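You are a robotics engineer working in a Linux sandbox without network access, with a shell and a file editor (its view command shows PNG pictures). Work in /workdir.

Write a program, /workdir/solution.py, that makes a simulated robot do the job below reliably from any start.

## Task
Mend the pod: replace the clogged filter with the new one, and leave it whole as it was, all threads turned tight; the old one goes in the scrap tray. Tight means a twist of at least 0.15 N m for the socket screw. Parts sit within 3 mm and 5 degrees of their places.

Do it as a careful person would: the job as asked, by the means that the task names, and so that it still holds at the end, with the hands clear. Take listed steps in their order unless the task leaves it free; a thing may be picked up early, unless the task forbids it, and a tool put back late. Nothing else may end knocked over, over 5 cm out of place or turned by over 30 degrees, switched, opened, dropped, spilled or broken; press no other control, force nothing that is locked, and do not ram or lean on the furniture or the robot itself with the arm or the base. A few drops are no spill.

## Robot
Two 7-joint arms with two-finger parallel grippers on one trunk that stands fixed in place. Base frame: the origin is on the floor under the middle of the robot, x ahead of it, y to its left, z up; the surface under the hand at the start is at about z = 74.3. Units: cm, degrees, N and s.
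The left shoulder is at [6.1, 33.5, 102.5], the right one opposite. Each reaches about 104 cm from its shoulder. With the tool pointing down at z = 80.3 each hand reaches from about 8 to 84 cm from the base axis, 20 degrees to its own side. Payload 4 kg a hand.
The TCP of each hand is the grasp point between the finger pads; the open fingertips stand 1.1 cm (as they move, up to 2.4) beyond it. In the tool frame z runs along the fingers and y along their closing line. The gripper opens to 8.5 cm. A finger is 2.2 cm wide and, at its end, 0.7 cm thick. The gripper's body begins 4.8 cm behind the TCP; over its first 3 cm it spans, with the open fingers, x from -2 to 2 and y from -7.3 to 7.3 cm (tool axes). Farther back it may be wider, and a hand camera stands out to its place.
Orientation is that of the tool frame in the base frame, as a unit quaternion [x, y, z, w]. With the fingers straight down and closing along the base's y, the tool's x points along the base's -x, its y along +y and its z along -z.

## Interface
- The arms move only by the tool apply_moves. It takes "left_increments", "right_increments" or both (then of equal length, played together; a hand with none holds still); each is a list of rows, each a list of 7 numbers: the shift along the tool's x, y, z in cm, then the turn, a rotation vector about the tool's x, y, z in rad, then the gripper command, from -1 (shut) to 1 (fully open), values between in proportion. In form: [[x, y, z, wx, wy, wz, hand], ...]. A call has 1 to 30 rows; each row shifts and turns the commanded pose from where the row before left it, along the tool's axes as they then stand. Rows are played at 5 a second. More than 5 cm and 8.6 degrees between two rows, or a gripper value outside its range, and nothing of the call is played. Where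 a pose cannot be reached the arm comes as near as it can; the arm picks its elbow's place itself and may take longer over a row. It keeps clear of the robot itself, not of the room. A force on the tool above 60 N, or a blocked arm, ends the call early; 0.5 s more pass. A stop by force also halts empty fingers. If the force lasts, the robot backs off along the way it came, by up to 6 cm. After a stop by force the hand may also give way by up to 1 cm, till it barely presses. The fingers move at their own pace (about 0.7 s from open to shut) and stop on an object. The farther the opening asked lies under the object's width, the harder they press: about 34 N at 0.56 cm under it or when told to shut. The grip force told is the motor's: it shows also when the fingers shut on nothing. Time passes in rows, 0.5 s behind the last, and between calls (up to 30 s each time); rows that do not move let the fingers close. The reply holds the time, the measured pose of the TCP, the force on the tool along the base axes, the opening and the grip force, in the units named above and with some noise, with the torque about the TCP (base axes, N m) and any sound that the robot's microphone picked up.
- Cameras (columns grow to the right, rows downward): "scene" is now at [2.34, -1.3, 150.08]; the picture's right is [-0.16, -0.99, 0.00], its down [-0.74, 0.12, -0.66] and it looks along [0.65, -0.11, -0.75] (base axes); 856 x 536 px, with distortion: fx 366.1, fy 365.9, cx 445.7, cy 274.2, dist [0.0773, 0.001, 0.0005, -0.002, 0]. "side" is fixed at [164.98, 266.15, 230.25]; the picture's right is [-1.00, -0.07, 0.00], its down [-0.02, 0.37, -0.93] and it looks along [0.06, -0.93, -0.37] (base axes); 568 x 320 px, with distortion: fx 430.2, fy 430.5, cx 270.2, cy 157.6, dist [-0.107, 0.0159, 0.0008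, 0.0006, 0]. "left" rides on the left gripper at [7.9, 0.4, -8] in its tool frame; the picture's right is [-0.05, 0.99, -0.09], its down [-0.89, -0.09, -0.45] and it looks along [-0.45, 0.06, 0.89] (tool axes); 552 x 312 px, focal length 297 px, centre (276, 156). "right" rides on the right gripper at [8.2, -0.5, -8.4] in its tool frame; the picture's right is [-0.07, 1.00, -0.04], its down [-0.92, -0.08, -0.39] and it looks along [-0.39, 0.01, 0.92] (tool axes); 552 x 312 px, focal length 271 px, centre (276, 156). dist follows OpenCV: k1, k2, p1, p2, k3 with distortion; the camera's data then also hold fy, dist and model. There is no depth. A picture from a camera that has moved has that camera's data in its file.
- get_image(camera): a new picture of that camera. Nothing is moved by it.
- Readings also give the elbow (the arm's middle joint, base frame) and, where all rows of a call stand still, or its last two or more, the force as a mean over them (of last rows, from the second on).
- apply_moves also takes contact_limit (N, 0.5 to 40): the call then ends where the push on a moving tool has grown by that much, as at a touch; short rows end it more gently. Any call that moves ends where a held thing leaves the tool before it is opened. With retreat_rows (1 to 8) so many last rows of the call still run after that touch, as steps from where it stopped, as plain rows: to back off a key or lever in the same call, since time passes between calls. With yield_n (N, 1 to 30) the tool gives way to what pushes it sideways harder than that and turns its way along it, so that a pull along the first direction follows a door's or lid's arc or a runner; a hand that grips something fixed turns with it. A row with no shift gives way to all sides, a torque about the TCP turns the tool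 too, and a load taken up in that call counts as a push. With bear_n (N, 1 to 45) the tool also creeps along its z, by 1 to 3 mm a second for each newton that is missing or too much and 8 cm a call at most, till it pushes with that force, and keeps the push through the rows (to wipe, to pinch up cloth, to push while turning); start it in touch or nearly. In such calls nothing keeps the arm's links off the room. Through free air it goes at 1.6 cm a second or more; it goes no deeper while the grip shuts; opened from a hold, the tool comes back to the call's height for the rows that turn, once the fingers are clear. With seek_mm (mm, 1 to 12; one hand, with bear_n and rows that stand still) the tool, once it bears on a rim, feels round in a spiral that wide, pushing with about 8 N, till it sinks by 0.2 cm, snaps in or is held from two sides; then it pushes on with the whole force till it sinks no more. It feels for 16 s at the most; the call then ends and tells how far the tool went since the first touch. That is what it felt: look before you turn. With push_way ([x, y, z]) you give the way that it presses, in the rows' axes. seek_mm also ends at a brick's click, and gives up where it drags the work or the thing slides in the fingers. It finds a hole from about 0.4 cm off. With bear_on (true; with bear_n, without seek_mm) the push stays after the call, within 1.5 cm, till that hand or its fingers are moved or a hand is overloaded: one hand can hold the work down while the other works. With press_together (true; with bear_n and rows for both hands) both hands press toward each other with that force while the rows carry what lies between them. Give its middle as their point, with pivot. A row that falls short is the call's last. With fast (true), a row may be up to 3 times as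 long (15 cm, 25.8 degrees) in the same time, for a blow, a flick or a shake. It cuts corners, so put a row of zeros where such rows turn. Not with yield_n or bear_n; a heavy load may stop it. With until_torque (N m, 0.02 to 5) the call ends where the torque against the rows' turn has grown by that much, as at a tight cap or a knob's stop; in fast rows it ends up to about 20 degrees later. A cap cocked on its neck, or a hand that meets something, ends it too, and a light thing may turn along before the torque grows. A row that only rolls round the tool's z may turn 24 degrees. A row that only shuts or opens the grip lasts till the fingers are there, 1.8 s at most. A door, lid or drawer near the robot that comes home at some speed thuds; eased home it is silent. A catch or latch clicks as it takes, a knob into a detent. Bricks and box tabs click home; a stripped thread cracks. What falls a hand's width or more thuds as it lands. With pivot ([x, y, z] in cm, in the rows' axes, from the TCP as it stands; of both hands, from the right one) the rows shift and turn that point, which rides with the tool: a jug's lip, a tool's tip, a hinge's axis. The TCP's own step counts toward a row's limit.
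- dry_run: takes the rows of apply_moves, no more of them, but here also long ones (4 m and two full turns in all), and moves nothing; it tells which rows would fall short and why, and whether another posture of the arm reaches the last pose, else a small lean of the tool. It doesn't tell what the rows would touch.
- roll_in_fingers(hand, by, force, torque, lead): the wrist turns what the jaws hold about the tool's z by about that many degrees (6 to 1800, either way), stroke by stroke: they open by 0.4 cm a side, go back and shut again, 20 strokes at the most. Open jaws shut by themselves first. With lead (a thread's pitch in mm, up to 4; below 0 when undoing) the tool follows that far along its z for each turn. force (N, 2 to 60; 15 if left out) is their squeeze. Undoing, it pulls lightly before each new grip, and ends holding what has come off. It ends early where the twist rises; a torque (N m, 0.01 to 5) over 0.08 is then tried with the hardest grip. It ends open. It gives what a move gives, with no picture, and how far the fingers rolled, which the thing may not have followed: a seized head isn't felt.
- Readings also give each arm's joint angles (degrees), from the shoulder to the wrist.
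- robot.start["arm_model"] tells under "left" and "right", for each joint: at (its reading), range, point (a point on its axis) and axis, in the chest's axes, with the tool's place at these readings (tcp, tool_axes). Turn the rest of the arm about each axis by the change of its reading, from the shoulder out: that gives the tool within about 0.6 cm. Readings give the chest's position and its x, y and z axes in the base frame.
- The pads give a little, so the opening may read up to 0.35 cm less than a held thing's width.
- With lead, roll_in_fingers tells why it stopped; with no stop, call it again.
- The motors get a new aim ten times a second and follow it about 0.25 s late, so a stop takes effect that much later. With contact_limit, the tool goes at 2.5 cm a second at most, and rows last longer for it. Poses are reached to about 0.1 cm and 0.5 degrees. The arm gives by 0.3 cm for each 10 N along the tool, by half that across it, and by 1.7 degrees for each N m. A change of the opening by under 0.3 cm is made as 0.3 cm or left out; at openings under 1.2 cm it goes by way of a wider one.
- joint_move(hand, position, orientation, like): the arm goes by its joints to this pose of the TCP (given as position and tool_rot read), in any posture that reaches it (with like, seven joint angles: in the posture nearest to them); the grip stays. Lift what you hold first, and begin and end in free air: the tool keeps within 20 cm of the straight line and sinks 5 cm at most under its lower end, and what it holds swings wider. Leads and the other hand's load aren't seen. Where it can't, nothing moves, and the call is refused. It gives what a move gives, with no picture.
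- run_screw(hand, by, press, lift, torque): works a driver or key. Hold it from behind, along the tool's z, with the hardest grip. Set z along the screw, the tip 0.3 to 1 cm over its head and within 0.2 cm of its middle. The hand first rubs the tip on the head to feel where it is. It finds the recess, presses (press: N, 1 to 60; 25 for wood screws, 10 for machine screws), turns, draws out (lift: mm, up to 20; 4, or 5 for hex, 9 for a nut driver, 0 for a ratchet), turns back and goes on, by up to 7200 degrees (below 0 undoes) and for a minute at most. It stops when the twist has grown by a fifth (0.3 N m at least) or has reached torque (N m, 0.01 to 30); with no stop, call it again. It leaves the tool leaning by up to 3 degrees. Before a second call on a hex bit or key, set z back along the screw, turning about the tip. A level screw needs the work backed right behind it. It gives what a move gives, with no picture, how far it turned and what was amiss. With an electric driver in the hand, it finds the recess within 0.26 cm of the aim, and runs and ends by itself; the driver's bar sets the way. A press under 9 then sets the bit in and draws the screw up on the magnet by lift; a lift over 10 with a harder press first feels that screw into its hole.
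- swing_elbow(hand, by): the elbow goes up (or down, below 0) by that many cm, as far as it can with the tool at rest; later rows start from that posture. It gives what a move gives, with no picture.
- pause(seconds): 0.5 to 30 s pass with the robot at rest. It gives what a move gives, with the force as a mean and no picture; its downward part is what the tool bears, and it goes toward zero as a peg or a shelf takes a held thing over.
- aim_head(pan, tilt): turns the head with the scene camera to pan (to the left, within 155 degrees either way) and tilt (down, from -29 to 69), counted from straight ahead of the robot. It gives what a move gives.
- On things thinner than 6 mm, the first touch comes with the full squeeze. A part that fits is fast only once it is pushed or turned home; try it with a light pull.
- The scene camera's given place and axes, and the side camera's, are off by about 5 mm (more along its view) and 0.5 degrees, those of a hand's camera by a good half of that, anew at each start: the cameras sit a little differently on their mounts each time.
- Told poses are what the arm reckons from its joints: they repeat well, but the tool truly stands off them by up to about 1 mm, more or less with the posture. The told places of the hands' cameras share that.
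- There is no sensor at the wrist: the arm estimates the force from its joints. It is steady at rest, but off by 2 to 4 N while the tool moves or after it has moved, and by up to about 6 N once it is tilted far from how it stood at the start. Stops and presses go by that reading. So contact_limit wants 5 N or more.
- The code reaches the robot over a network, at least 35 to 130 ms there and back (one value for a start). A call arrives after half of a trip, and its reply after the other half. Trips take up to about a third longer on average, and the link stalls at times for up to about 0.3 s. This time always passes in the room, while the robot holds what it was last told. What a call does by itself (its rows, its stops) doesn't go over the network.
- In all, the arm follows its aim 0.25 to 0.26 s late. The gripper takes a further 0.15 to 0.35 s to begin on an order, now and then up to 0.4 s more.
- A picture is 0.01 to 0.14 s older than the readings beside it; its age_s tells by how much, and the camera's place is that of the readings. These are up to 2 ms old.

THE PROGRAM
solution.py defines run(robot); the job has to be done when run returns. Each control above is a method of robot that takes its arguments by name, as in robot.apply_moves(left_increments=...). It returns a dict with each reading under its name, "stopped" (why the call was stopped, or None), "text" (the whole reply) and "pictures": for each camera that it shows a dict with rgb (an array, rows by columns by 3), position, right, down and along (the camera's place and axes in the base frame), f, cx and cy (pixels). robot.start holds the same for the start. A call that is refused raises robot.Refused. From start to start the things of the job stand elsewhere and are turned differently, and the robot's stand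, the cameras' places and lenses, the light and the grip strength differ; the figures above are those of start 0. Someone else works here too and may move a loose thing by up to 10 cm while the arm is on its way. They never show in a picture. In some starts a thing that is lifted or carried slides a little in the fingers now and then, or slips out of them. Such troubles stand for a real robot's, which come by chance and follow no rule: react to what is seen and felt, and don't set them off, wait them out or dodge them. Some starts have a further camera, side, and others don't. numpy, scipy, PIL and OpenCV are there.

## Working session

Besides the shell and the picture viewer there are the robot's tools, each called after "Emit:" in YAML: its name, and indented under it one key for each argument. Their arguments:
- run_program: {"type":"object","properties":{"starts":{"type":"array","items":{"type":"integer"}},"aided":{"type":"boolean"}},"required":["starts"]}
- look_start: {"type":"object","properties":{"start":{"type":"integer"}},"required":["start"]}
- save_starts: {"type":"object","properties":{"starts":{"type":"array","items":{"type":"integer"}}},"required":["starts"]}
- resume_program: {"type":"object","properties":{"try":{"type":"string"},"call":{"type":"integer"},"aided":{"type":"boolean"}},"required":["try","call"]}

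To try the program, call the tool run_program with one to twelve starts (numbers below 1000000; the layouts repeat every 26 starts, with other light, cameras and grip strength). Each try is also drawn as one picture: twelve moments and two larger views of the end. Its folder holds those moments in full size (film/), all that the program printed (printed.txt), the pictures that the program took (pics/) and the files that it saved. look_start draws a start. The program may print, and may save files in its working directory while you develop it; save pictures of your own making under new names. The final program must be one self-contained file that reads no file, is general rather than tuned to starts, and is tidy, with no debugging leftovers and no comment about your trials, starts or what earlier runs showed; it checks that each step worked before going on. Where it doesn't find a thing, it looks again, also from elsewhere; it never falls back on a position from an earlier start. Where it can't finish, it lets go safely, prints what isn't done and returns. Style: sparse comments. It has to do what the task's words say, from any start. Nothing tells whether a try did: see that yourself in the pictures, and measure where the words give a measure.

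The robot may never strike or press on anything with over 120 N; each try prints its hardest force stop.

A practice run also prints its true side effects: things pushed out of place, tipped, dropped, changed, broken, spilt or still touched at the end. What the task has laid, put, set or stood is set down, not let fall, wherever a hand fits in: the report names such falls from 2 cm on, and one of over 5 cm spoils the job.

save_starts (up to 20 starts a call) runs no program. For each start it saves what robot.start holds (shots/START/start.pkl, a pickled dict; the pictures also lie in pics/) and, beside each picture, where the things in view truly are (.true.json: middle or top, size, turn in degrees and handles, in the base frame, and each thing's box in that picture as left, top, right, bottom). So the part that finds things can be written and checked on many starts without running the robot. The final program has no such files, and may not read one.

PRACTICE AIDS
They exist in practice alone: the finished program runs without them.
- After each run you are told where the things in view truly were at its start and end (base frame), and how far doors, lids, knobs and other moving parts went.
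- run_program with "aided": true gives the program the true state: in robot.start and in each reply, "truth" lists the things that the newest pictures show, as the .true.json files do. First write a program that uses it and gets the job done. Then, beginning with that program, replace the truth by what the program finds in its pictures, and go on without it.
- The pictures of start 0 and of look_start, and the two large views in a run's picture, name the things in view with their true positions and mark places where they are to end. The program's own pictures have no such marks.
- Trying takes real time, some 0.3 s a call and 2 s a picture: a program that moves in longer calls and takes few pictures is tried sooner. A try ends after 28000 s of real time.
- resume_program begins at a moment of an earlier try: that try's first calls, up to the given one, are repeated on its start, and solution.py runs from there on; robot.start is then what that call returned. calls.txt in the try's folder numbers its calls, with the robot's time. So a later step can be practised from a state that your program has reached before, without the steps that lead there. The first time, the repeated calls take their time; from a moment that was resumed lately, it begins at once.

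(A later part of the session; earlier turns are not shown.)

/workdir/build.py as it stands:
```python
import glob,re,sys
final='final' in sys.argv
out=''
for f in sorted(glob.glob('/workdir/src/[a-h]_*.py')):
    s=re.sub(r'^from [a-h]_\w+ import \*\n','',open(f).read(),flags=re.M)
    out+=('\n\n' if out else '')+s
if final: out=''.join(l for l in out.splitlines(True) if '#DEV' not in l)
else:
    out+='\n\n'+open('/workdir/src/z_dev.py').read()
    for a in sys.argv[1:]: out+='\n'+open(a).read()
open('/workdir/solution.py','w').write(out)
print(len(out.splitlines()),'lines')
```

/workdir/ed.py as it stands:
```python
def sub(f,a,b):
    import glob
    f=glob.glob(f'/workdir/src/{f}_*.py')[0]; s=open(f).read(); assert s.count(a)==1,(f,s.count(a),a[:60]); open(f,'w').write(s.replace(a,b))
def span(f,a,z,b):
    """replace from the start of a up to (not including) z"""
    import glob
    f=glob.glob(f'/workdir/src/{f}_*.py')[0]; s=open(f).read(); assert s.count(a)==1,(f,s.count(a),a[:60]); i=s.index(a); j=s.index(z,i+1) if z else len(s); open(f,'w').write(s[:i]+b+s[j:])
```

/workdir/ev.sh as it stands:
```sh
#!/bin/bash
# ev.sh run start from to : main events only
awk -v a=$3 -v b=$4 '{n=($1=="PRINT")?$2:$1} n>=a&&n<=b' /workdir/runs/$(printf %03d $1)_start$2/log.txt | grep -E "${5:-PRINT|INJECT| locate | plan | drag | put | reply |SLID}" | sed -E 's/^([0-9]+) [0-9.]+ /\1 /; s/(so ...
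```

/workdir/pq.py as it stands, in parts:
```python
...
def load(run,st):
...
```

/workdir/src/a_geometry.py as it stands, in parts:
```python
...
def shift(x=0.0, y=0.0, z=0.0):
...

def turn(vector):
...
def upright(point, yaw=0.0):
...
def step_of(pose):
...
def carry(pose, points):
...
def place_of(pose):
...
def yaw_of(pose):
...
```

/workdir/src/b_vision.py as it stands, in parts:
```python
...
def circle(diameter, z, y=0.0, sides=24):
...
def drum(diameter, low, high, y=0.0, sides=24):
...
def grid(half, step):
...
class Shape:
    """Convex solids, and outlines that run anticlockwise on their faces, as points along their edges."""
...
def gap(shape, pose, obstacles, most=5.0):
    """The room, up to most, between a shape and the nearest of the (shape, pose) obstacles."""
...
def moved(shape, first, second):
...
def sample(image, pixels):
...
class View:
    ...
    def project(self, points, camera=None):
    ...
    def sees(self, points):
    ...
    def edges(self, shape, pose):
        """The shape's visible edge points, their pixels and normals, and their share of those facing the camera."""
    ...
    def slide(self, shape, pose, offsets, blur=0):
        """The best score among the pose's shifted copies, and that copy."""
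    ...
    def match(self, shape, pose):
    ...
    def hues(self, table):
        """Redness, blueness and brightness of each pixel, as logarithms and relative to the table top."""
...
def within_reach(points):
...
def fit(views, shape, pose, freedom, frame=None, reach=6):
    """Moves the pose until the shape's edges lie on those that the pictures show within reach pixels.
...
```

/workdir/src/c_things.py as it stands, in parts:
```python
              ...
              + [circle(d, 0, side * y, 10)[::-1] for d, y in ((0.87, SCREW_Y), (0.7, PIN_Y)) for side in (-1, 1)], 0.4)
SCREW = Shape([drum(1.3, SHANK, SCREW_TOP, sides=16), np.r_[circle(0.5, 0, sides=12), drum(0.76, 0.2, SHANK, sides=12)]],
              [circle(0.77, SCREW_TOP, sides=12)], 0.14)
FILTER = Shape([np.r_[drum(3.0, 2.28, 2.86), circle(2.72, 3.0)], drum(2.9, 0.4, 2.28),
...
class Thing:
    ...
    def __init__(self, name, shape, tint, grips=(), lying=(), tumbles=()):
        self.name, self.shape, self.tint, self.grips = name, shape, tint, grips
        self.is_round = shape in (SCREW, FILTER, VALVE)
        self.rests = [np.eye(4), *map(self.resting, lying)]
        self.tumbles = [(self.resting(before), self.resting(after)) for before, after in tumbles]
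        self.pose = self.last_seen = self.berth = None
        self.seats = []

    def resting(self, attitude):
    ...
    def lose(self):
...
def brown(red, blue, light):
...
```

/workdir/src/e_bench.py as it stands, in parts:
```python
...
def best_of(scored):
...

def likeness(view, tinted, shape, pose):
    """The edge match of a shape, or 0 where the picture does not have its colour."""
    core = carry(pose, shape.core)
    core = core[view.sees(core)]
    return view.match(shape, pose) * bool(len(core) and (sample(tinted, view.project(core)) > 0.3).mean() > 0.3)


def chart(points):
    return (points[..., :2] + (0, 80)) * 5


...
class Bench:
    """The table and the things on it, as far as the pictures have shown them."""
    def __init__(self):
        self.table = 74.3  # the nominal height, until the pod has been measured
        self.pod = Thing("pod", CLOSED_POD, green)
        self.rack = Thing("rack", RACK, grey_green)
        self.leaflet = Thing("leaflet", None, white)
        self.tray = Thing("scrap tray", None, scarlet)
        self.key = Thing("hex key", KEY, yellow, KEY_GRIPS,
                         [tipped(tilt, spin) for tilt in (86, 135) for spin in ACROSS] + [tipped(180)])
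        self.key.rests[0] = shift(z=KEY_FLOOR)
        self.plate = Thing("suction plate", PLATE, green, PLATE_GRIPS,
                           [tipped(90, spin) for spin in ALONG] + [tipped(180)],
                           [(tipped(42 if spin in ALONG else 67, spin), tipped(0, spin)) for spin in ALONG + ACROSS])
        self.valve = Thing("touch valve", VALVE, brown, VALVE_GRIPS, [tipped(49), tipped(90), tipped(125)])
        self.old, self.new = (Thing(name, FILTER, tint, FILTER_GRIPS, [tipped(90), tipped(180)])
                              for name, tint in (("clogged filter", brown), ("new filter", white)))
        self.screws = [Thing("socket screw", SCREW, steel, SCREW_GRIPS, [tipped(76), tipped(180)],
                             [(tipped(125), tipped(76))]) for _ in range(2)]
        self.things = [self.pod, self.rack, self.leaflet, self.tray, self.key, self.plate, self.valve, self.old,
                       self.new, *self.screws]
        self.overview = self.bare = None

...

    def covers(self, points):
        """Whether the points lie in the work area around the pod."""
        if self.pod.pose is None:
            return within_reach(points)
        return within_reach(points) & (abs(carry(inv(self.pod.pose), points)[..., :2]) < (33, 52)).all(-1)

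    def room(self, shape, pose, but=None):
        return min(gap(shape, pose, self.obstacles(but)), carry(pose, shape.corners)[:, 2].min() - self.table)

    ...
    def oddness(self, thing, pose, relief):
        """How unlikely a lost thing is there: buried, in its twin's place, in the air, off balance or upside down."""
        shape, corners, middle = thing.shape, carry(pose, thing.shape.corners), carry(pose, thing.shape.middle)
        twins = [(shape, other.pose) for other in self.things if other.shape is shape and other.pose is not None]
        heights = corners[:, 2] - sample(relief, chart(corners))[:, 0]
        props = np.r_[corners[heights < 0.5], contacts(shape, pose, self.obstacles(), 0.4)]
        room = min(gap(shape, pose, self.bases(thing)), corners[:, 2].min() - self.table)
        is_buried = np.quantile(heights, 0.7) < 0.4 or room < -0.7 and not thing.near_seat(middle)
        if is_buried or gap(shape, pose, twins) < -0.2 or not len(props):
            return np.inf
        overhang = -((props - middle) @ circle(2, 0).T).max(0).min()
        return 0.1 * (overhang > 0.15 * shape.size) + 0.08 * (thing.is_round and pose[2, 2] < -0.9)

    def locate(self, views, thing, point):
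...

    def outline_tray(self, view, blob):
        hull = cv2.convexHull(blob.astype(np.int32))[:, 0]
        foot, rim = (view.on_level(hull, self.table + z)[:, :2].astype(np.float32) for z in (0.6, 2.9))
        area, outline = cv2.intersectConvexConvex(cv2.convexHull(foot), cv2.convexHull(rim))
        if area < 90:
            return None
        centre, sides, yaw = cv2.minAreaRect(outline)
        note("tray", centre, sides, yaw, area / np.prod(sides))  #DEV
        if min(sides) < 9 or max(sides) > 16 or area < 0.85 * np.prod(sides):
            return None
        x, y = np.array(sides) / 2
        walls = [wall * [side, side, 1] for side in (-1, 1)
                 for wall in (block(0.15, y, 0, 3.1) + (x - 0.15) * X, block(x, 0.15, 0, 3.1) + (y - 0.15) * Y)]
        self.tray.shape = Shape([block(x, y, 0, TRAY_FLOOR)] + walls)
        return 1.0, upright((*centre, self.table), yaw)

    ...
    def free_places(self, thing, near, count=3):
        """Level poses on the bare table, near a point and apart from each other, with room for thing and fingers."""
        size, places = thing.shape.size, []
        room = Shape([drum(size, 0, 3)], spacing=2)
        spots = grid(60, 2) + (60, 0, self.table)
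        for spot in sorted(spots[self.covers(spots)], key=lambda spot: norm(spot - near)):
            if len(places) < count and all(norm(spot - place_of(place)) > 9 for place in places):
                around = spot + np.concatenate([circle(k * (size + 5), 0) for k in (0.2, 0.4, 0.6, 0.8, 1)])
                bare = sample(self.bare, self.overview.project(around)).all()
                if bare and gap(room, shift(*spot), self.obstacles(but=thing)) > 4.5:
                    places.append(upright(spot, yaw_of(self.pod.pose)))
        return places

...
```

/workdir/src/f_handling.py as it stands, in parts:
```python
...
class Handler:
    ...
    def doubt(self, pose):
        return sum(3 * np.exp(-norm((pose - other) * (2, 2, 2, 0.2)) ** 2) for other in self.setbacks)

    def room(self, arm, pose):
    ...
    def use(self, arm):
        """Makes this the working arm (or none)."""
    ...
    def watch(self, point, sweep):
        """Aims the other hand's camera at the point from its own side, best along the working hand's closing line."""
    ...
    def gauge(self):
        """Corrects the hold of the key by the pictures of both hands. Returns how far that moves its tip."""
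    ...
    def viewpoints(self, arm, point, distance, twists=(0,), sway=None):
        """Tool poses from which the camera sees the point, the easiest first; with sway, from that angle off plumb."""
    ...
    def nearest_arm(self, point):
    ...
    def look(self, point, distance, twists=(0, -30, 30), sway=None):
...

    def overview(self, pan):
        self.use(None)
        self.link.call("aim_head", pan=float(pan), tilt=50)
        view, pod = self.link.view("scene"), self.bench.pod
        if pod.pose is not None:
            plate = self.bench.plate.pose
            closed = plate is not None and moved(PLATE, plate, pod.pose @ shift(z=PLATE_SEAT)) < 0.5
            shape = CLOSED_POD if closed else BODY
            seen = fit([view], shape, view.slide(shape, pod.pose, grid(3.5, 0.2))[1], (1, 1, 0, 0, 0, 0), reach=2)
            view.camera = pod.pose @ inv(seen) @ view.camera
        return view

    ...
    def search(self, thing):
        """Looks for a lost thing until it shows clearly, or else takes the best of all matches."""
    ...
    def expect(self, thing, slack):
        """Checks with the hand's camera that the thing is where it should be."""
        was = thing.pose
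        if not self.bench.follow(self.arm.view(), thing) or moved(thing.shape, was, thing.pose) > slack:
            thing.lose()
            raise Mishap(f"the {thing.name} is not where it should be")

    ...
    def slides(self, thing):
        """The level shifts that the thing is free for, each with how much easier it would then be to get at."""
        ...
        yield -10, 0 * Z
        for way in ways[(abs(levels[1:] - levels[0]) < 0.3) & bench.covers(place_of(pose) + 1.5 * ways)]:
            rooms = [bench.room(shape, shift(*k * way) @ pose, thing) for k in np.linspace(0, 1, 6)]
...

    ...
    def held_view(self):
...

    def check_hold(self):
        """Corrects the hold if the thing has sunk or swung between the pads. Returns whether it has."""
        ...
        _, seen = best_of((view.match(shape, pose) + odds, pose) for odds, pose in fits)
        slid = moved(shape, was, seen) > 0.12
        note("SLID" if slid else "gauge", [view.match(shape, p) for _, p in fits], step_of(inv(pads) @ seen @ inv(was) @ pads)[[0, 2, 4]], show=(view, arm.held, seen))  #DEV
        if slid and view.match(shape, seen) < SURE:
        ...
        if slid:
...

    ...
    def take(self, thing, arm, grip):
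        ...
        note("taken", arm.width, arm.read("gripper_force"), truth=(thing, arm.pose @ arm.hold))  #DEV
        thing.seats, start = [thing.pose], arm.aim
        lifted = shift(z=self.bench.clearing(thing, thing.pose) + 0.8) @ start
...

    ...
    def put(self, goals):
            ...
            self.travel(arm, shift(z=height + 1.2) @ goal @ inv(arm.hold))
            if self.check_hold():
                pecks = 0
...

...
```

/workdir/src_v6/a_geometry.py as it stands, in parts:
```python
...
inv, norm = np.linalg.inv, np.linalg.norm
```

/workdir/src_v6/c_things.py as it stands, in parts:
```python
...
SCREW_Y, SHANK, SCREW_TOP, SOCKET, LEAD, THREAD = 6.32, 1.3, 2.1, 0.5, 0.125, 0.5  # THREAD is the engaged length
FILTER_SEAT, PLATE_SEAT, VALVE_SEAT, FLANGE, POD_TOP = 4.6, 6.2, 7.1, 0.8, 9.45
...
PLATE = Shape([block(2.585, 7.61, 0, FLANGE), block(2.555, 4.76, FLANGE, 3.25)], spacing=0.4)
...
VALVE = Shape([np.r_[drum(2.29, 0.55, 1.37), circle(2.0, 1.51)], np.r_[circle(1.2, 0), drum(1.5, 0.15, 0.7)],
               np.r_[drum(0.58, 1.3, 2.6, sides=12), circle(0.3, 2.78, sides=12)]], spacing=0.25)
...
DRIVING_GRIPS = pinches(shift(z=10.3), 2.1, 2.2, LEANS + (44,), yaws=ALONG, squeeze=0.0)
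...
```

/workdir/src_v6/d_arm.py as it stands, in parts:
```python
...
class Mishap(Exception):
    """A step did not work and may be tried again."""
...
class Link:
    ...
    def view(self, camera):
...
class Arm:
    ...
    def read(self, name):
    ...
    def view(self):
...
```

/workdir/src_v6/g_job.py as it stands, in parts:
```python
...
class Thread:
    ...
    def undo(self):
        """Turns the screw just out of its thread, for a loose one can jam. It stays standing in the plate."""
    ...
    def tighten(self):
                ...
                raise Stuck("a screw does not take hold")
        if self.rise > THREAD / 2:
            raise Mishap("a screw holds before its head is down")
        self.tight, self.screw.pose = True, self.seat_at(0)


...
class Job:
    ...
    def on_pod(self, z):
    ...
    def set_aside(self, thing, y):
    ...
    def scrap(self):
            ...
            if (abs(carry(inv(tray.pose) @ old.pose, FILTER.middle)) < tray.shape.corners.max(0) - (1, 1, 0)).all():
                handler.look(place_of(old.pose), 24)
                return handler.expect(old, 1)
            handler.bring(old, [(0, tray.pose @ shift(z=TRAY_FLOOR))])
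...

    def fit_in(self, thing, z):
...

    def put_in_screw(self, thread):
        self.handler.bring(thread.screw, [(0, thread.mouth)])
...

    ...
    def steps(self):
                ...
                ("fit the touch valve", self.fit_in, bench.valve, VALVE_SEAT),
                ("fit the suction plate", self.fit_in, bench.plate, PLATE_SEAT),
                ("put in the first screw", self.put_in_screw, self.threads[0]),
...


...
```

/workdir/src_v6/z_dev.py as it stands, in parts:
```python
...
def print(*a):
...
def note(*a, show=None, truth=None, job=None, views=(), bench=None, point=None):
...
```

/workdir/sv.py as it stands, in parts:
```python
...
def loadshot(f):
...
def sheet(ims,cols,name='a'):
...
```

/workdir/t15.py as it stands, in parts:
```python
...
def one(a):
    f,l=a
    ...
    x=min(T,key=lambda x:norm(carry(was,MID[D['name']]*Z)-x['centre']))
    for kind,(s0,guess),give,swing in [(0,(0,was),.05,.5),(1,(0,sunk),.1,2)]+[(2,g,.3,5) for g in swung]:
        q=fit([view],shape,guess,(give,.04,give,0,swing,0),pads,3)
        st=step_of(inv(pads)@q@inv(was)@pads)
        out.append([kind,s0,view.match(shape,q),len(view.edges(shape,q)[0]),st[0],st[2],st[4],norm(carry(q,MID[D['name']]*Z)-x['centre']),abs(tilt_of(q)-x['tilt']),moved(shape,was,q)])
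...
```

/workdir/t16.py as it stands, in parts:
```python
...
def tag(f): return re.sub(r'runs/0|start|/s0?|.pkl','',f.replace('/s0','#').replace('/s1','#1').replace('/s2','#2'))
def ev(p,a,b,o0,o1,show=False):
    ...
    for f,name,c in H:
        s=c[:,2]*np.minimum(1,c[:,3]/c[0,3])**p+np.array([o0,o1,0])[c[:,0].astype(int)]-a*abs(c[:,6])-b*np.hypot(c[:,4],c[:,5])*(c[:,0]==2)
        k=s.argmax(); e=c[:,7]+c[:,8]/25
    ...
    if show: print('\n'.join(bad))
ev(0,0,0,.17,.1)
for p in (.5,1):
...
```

View /workdir/pics/a.png

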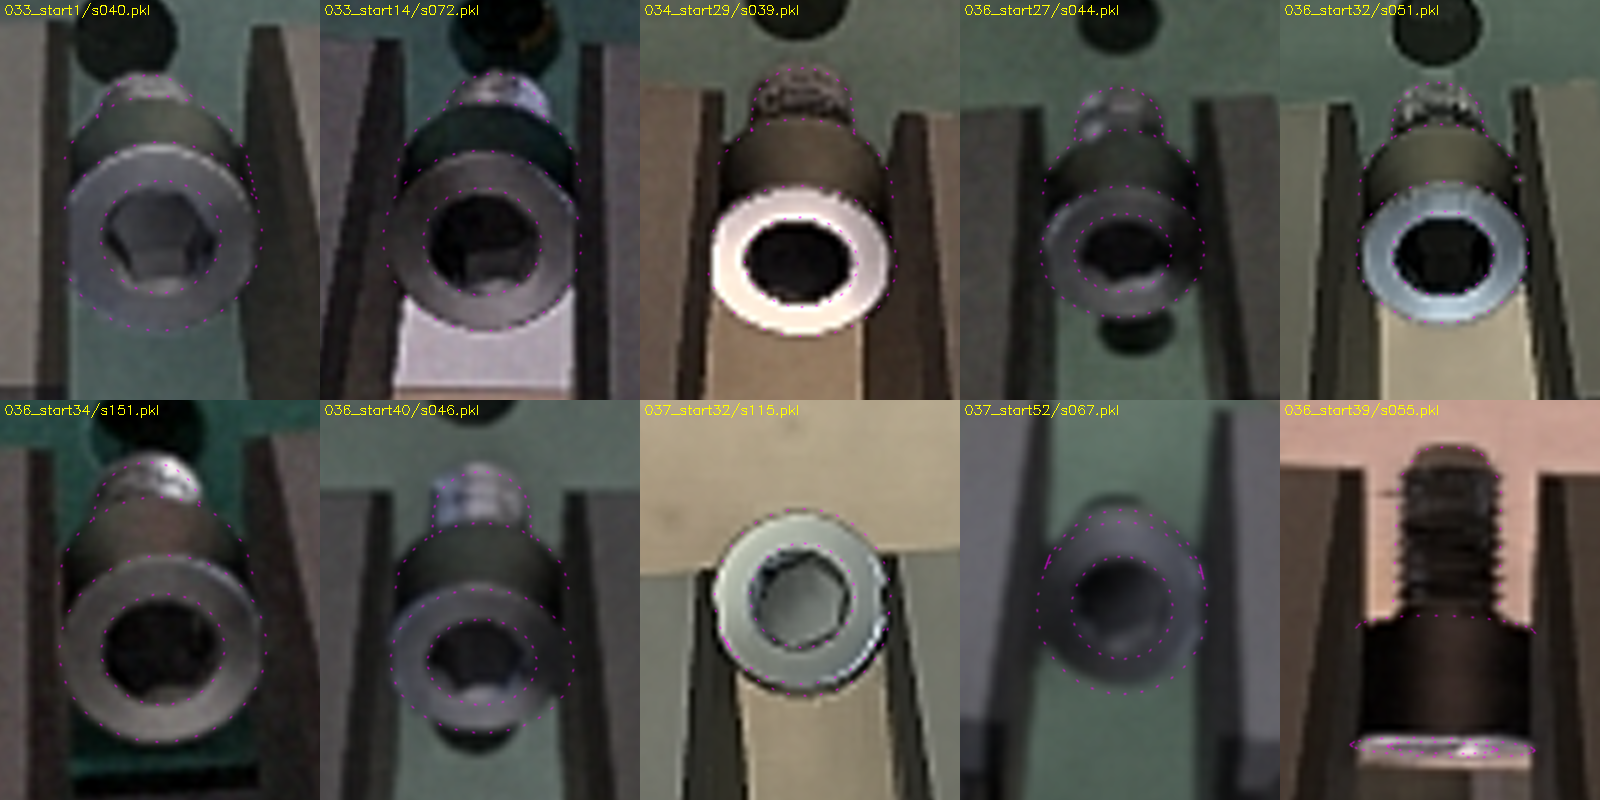

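```bash
cd /workdir && export OMP_NUM_THREADS=1 OPENBLAS_NUM_THREADS=1 && cat > t17.py <<'E'
from lv import *
H=pickle.load(open('holds.pkl','rb'))
F=[f for f,n,c in H if n=='socket screw' and c[0,7]<0.25 and c[0,8]<3][::3]
G=[]
for d in sorted(glob.glob('runs/03[3-7]_*')):
    for l in open(d+'/log.txt'):
        w=l.split()
        if w[2]=='follow' and w[4]=='screw' and float(w[5])>.45: G.append(f"{d}/s{int(w[-1][1:]):03}.pkl")
S=[]
for f in F+G[::7]:
    D=loadshot(f); D['view'].grains={}; S.append((D['view'],D['was'] if f in F else D['pose']))
def mkS(top,head,sock,shank,ch,crease=37): return Shape([np.r_[drum(head, SHANK, SCREW_TOP-ch, sides=16),circle(top,SCREW_TOP,sides=16)], np.r_[circle(0.5, 0, sides=12), drum(shank, 0.2, SHANK, sides=12)]],[circle(sock, SCREW_TOP, sides=12)], 0.14,crease)
def ev(*p):
    sh=mkS(*p); sc=[v.match(sh,fit([v],sh,q,(0.1,0.1,0,0,0,0),v.camera,3)) for v,q in S]
    print(p,np.mean(sc[:len(F)]).round(3),np.mean(sc[len(F):]).round(3),np.percentile(sc,5).round(3))
ev(1.3,1.3,.77,.76,.01)
for h in (1.26,1.22,1.18): ev(h,h,.72,.76,.01)
for s in (.74,.70,.67): ev(1.24,1.24,s,.76,.01)
for s in (.72,.68): ev(1.24,1.24,.71,s,.01)
ev(1.24,1.24,.71,.72,.01,70)
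ev(1.2,1.27,.71,.72,.5)
E
python3 t17.py
```

```text
(1.3, 1.3, 0.77, 0.76, 0.01) 0.609 0.74 0.5
(1.26, 1.26, 0.72, 0.76, 0.01) 0.624 0.737 0.494
(1.22, 1.22, 0.72, 0.76, 0.01) 0.594 0.7 0.471
(1.18, 1.18, 0.72, 0.76, 0.01) 0.532 0.647 0.411
(1.24, 1.24, 0.74, 0.76, 0.01) 0.609 0.718 0.489
(1.24, 1.24, 0.7, 0.76, 0.01) 0.613 0.725 0.496
(1.24, 1.24, 0.67, 0.76, 0.01) 0.616 0.73 0.498
(1.24, 1.24, 0.71, 0.72, 0.01) 0.591 0.721 0.478
(1.24, 1.24, 0.71, 0.68, 0.01) 0.577 0.719 0.472
(1.24, 1.24, 0.71, 0.72, 0.01, 70) 0.592 0.721 0.478
(1.2, 1.27, 0.71, 0.72, 0.5) 0.571 0.682 0.444
```

```bash
cd /workdir && export OMP_NUM_THREADS=1 OPENBLAS_NUM_THREADS=1 && python3 - <<'E'
from ed import *
sub('c','''SCREW = Shape([drum(1.3, SHANK, SCREW_TOP, sides=16), np.r_[circle(0.5, 0, sides=12), drum(0.76, 0.2, SHANK, sides=12)]],
              [circle(0.77, SCREW_TOP, sides=12)], 0.14)''','''SCREW = Shape([drum(1.28, SHANK, SCREW_TOP, sides=16),
               np.r_[circle(0.5, 0, sides=12), drum(0.76, 0.2, SHANK, sides=12)]],
              [circle(0.72, SCREW_TOP, sides=12)], 0.14)''')
sub('e','for tilt in (86, 135)','for tilt in (90, 135)')
s=open('t15.py').read()
a=s.index("    sunk = "); b=s.index("    out=[]")
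s=s[:a]+'''    pinch=upright(carry(pads,carry(inv(pads)@was,shape.middle).clip(-.8,.8)),yaw_of(pads))
    swung=[view.slide(shape, pinch @ turn(Y * tilt) @ inv(pinch) @ was, np.arange(-0.6, 1.6, 0.05)[:, None] * -Z, 1) for tilt in range(-36, 37, 3)]
'''+s[b:]
s=s.replace(",(1,(0,sunk),.1,2)]+[(2,g,.3,5) for","]+[(2,g,.1,2) for").replace("(give,.04,give,0,swing,0),pads,3)","(give,.04,give,0,swing,0),pinch,3)").replace("st=step_of(inv(pads)@q@inv(was)@pads)","st=step_of(inv(pinch)@q@inv(was)@pinch)").replace('holds.pkl','holds2.pkl')
open('t15.py','w').write(s)
s=open('t16.py').read().replace('holds.pkl','holds2.pkl')
s=s.replace("        s=c[:,2]","        if name=='hex key' or tag(f) in '34_27#82 36_30#130 36_30#131 36_30#136 36_30#173 36_39#56 37_52#171 37_57#120 37_57#188 37_62#103 37_62#133'.split(): continue\n        s=c[:,2]")
s=s[:s.index('ev(0,0,0')]+'''for o in (.17,.12,.08,.04,0):
  for a,b in ((0,0),(.003,0),(.003,.08)): ev(1,a,b,o,0)
ev(1,.003,.08,.1,0,1)'''
open('t16.py','w').write(s)
E
python3 t15.py; python3 t16.py
```

```text
542
1 0 0 0.17 0 4
1 0.003 0 0.17 0 5
1 0.003 0.08 0.17 0 5
1 0 0 0.12 0 3
1 0.003 0 0.12 0 4
1 0.003 0.08 0.12 0 4
1 0 0 0.08 0 3
1 0.003 0 0.08 0 3
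1 0.003 0.08 0.08 0 4
1 0 0 0.04 0 5
1 0.003 0 0.04 0 4
1 0.003 0.08 0.04 0 3
1 0 0 0 0 13
1 0.003 0 0 0 5
1 0.003 0.08 0 0 3
1 0.003 0.08 0.1 0 4
34_27#81 ilter k2 s0.69 n1.29 [-0.  -0.7  4.4] e1.2 | was s0.48 e1.4 | best s0.60 [-0.1 -0.7 19.3] e0.4
36_30#129 screw k0 s0.53 n1.00 [0. 0. 0.] e0.5 | was s0.53 e0.5 | best s0.48 [0.  0.  7.1] e0.2
36_40#73 ilter k0 s0.42 n1.00 [-0.  0. -0.] e0.6 | was s0.42 e0.6 | best s0.29 [-0.  -0.1  9.3] e0.3
37_52#170 plate k0 s0.22 n1.00 [0. 0. 0.] e2.2 | was s0.22 e2.2 | best s0.21 [ 0.  -1.6  2.5] e1.0
```

```bash
cd /workdir && python3 - <<'E'
from ed import *
span('f','    def check_hold(self):','        slid = moved(shape, was, seen) > 0.12','''    def check_hold(self, trust):
        """Corrects the hold if the thing has sunk or swung between the pads. Returns whether it has."""
        arm, shape = self.arm, self.arm.held.shape
        if arm.grip in DRIVING_GRIPS:
            if self.watcher is None:
                self.watch(carry(arm.held.pose, 3 * Z), [shift(z=z) @ arm.aim for z in (-6, -3, 0)])
            return self.gauge() > 0.3
        view, pads, was = self.held_view(), arm.pads, arm.pose @ arm.seen_hold
        pinch = upright(carry(pads, carry(inv(pads) @ was, shape.middle).clip(-0.8, 0.8)), yaw_of(pads))
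        fits = [(trust, fit([view], shape, was, (0.05, 0.04, 0.05, 0, 0.5, 0), pinch, 3))]
        shown, sinks = len(view.edges(shape, was)[0]) + 1, np.arange(-0.6, 2.2, 0.05)[:, None] * -Z
        for swing in range(-36, 37, 3):
            _, guess = view.slide(shape, pinch @ turn(Y * swing) @ inv(pinch) @ was, sinks, 1)
            fits.append((-0.003 * abs(swing), fit([view], shape, guess, (0.1, 0.04, 0.1, 0, 2, 0), pinch, 3)))
        _, seen = best_of((view.match(shape, pose) * min(1, len(view.edges(shape, pose)[0]) / shown) + odds, pose)
                          for odds, pose in fits)
''')
sub('f','[view.match(shape, p) for _, p in fits], step_of(inv(pads) @ seen @ inv(was) @ pads)','[view.match(shape, fits[0][1]), view.match(shape, seen)], step_of(inv(pinch) @ seen @ inv(was) @ pinch)')
sub('f','if self.check_hold():','if self.check_hold(trust=0 if pecks else 0.08):')
sub('f','''        return sum(3 * np.exp(-norm((pose - other) * (2, 2, 2, 0.2)) ** 2) for other in self.setbacks)
''','''        count = sum(np.exp(-norm((pose - other) * (2, 2, 2, 0.2)) ** 2) for other in self.setbacks)
        return 3 * count if count < 2.7 else np.inf
''')
span('e','    def covers(self, points):','    def room(self','''    def covers(self, points, margin=0):
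        """Whether the points lie in the work area around the pod."""
        if self.pod.pose is None:
            return within_reach(points)
        return (abs(carry(inv(self.pod.pose), points)[..., :2]) + margin < (35, 62)).all(-1)

''')
sub('e','spots[self.covers(spots)]','spots[self.covers(spots, 8)]')
sub('f','bench.covers(place_of(pose) + 1.5 * ways)','bench.covers(place_of(pose) + 1.5 * ways, 6)')
sub('c','''        self.seats = []
''','''        self.seats, self.mirages = [], []  # where it was taken and was to go; where it turned out not to be
''')
sub('e','''        return 0.1 * (overhang > 0.15 * shape.size) + 0.08 * (thing.is_round and pose[2, 2] < -0.9)
''','''        errors = sum(norm(carry(pose - other, [shape.middle, 0 * Z])) < shape.size / 3 for other in thing.mirages)
        return 0.1 * (overhang > 0.15 * shape.size) + 0.08 * (thing.is_round and pose[2, 2] < -0.9) + 0.04 * errors
''')
sub('f','''            thing.lose()
            raise Mishap(f"the {thing.name} is not where it should be")''','''            thing.mirages.append(was)
            thing.lose()
            raise Mishap(f"the {thing.name} is not where it should be")''')
sub('f','thing.seats, start = [thing.pose], arm.aim','thing.seats, thing.mirages, start = [thing.pose], [], arm.aim')
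E
./ev.sh 37 57 846 864 "follow|PRINT"; ./ev.sh 37 57 1067 1410 "follow|PRINT|plan|drag"; python3 sv.py 37:57 151 152 190 206 209 s=4 crop=320x300 c=5
```

```text
848 follow screw .53 [-.01 .00 -.03 -.61 .00 .15] ERR [-.01 .05 -.15] tilt 76/76 #151
851 follow screw .00 [-.03 .05 -.13 2.66 .00 -.66] ERR [-.15 .02 -.15] tilt 76/76 #152
PRINT 851 socket screw is not where it should be.
860 follow screw .60 [-.03 .09 -.14 .35 .00 -.09] ERR [-.14 .02 -.15] tilt 76/76 #154
863 follow screw .00 [.00 .03 .00 1.61 .00 -.40] ERR [-.13 .02 -.15] tilt 76/76 #155
PRINT 863 socket screw is not where it should be.
1067 plan screw left [38 20] [38 -71] [51 9.05 74] 76 76 1.30
1069 follow screw .00 [-.01 -.03 -.04 -.38 .00 .09] ERR [24 1.23 -6.75] tilt 76/0 #209
PRINT 1069 socket screw is not where it should be.
PRINT 1141 Trying again: no hand gets at the screw.
PRINT 1209 Trying again: no hand gets at the screw.
1275 drag screw [-7.79 2.81 .00] 4.62 left [[-.00 -.00 .00] -26 56]
1347 plan screw left [38 12] [38 -71] [51 9.05 74] 76 76 1.30
1349 follow screw .00 [-.01 -.02 -.05 .77 .00 -.19] ERR [22 11 -6.75] tilt 76/0 #288
PRINT 1349 socket screw is not where it should be.
1405 plan screw left [38 11] [38 -71] [51 9.05 74] 76 76 1.30
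1407 follow screw .00 [-.00 -.00 -.00 -.43 .00 .11] ERR [22 11 -6.75] tilt 76/0 #307
PRINT 1407 socket screw is not where it should be.
PRINT 1408 Stopped: the screw is not where it should be. Not done: put in the second screw; tighten the screws and put the key back.
PRINT 1410 t 2917 calls 1410 cpu 913
```

View /workdir/pics/a.png

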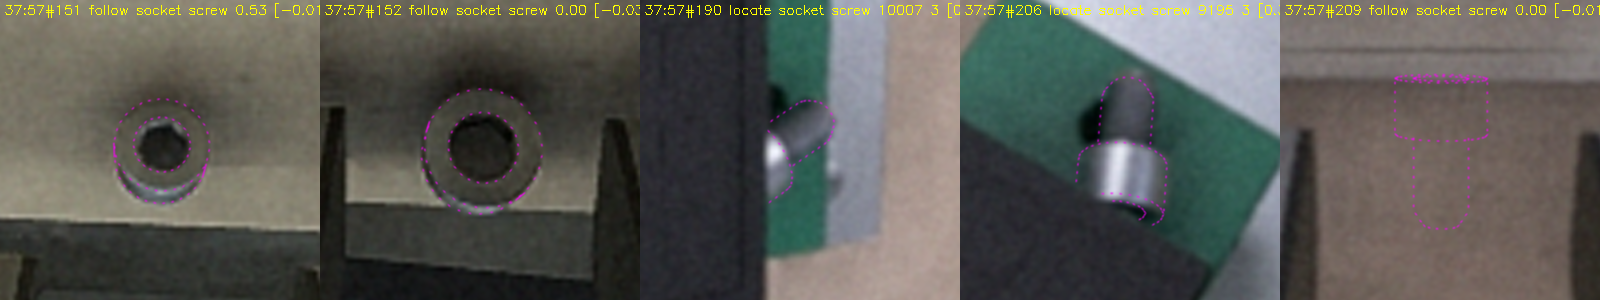

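```bash
cd /workdir && cat > t18.py <<'E'
from lv import *
ims=[]
for d in sorted(glob.glob('runs/03[357]_*')):
    L=[l for l in open(d+'/log.txt') if l.split()[2]=='pod']
    if not L: continue
    D=loadshot(f"{d}/s{int(L[-1].split()[-1][1:]):03}.pkl"); v=D['view']; v.screens=v.hands; p=D['pose']
    h=v.hues(p[2,3]); t=brown(*h.transpose(2,0,1)).astype(np.float32)
    px=v.project(carry(p,grid(0.3,0.1)+9.7*Z)); s=sample(t,px)
    hh=sample(h.astype(np.float32),px)
    im=cv2.resize(cv2.getRectSubPix(v.rgb[...,::-1].copy(),(26,26),tuple(px.mean(0))),None,fx=5,fy=5,interpolation=cv2.INTER_CUBIC)
    cv2.putText(im,f"{(s>0.5).mean():.2f} {(hh[:,0]-hh[:,1]>0.25).mean():.2f}",(2,12),0,.45,(0,255,255)); ims.append(im)
sheet(ims,12)
E
python3 t18.py
```

```text
(no output)
```

View /workdir/pics/a.png

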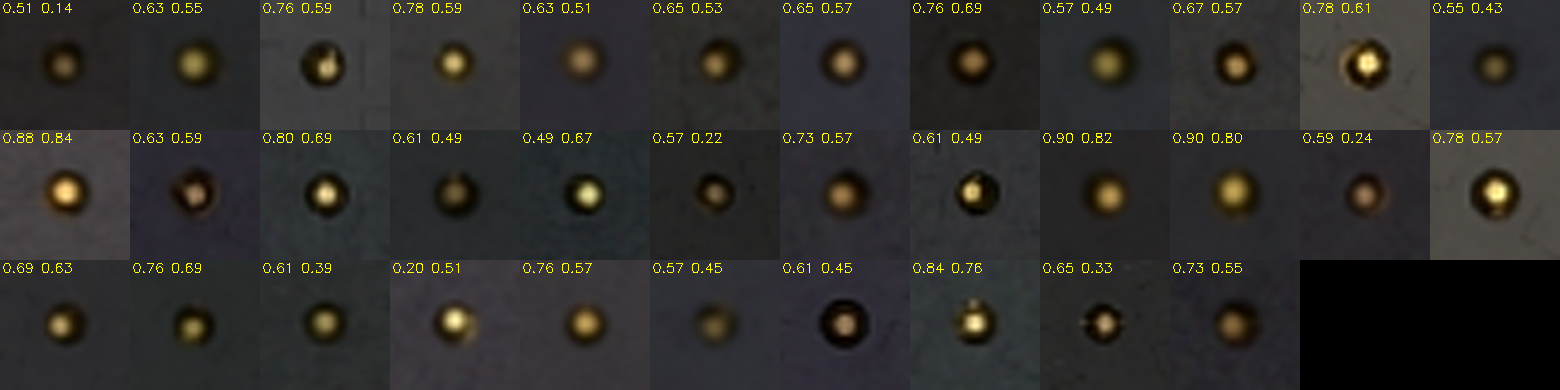

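```bash
cd /workdir && python3 - <<'E'
from ed import *
span('e','def likeness(','def chart(','''def likeness(view, tinted, shape, pose):
    """The edge match of a shape, marked down where the picture does not have its colour."""
    core = carry(pose, shape.core)
    core = core[view.sees(core)]
    has_colour = len(core) and (sample(tinted, view.project(core)) > 0.3).mean() > 0.3
    return view.match(shape, pose) * (1 if has_colour else 0.35)


''')
sub('e','''    def outline_tray(self, view, blob):''','''    def shows_stem(self, view):
        """Whether the valve's brass stem shows against the dark pad of the closed pod."""
        red, blue, _ = view.hues(self.table).astype(np.float32).transpose(2, 0, 1)
        stem, pad = (sample(red - blue, view.project(carry(self.pod.pose, points + POD_TOP * Z)))
                     for points in (grid(0.3, 0.1) + 0.2 * Z, circle(2, 0)))
        note("stem", np.quantile(stem, 0.8) - np.median(pad))  #DEV
        return np.quantile(stem, 0.8) - np.median(pad) > 0.15

    def outline_tray(self, view, blob):''')
sub('g','''        if self.rise > THREAD / 2:
            raise''','''        if self.rise > THREAD / 2:
            self.undo()
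            raise''')
sub('g','''    def put_in_screw(self, thread):''','''    def close_pod(self):
        """Fits the plate, and looks before and after that the valve is in its place."""
        handler, plate, valve, seat = self.handler, self.bench.plate, self.bench.valve, self.on_pod(VALVE_SEAT)
        if plate.pose is None:
            handler.search(plate)
        if gap(PLATE, plate.pose, [(VALVE, seat)]) > 3:
            if valve.pose is None or norm(place_of(valve.pose - seat)) > 0.5:
                self.fit_in(valve, VALVE_SEAT)
            handler.look_at(valve, 22)
            handler.expect(valve, 0.4)
        self.fit_in(plate, PLATE_SEAT)
        if not self.bench.shows_stem(handler.look_at(plate, 22)):
            self.set_aside(plate, -11)
            raise Mishap("the touch valve does not show in the plate")

    def put_in_screw(self, thread):''')
sub('g','self.fit_in, bench.plate, PLATE_SEAT)','self.close_pod)')
sub('g','''                handler.look(place_of(old.pose), 24)
''','''                handler.look_at(old, 23)
''')
sub('f','''    def overview(self, pan):''','''    def look_at(self, thing, distance):
        point = carry(thing.pose, thing.shape.middle)
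        if self.arm is None or self.viewpoints(self.arm, point, distance)[0][0] > 4:
            self.use(self.nearest_arm(point))
        return self.look(point, distance)

    def overview(self, pan):''')
E
cat >> t18.py <<'E'
E.note=lambda *a,**k: print(round(float(a[1]),2),end=' ')
for d in sorted(glob.glob('runs/03[357]_*')):
    L=[l for l in open(d+'/log.txt') if l.split()[2]=='pod']
    if not L: continue
    D=loadshot(f"{d}/s{int(L[-1].split()[-1][1:]):03}.pkl"); v=D['view']; v.screens=[]; b=Bench(); b.pod.pose=D['pose']; b.table=D['pose'][2,3]; b.shows_stem(v)
E
python3 t18.py; python3 build.py
```

```text
0.59 0.75 0.67 0.66 0.64 0.68 0.68 0.71 0.83 0.78 0.74 0.68 0.79 0.72 0.7 0.69 0.67 0.56 0.81 0.84 0.84 0.93 0.61 0.75 0.74 0.81 0.66 0.63 0.76 0.67 0.71 0.74 0.58 0.81 1971 lines
```

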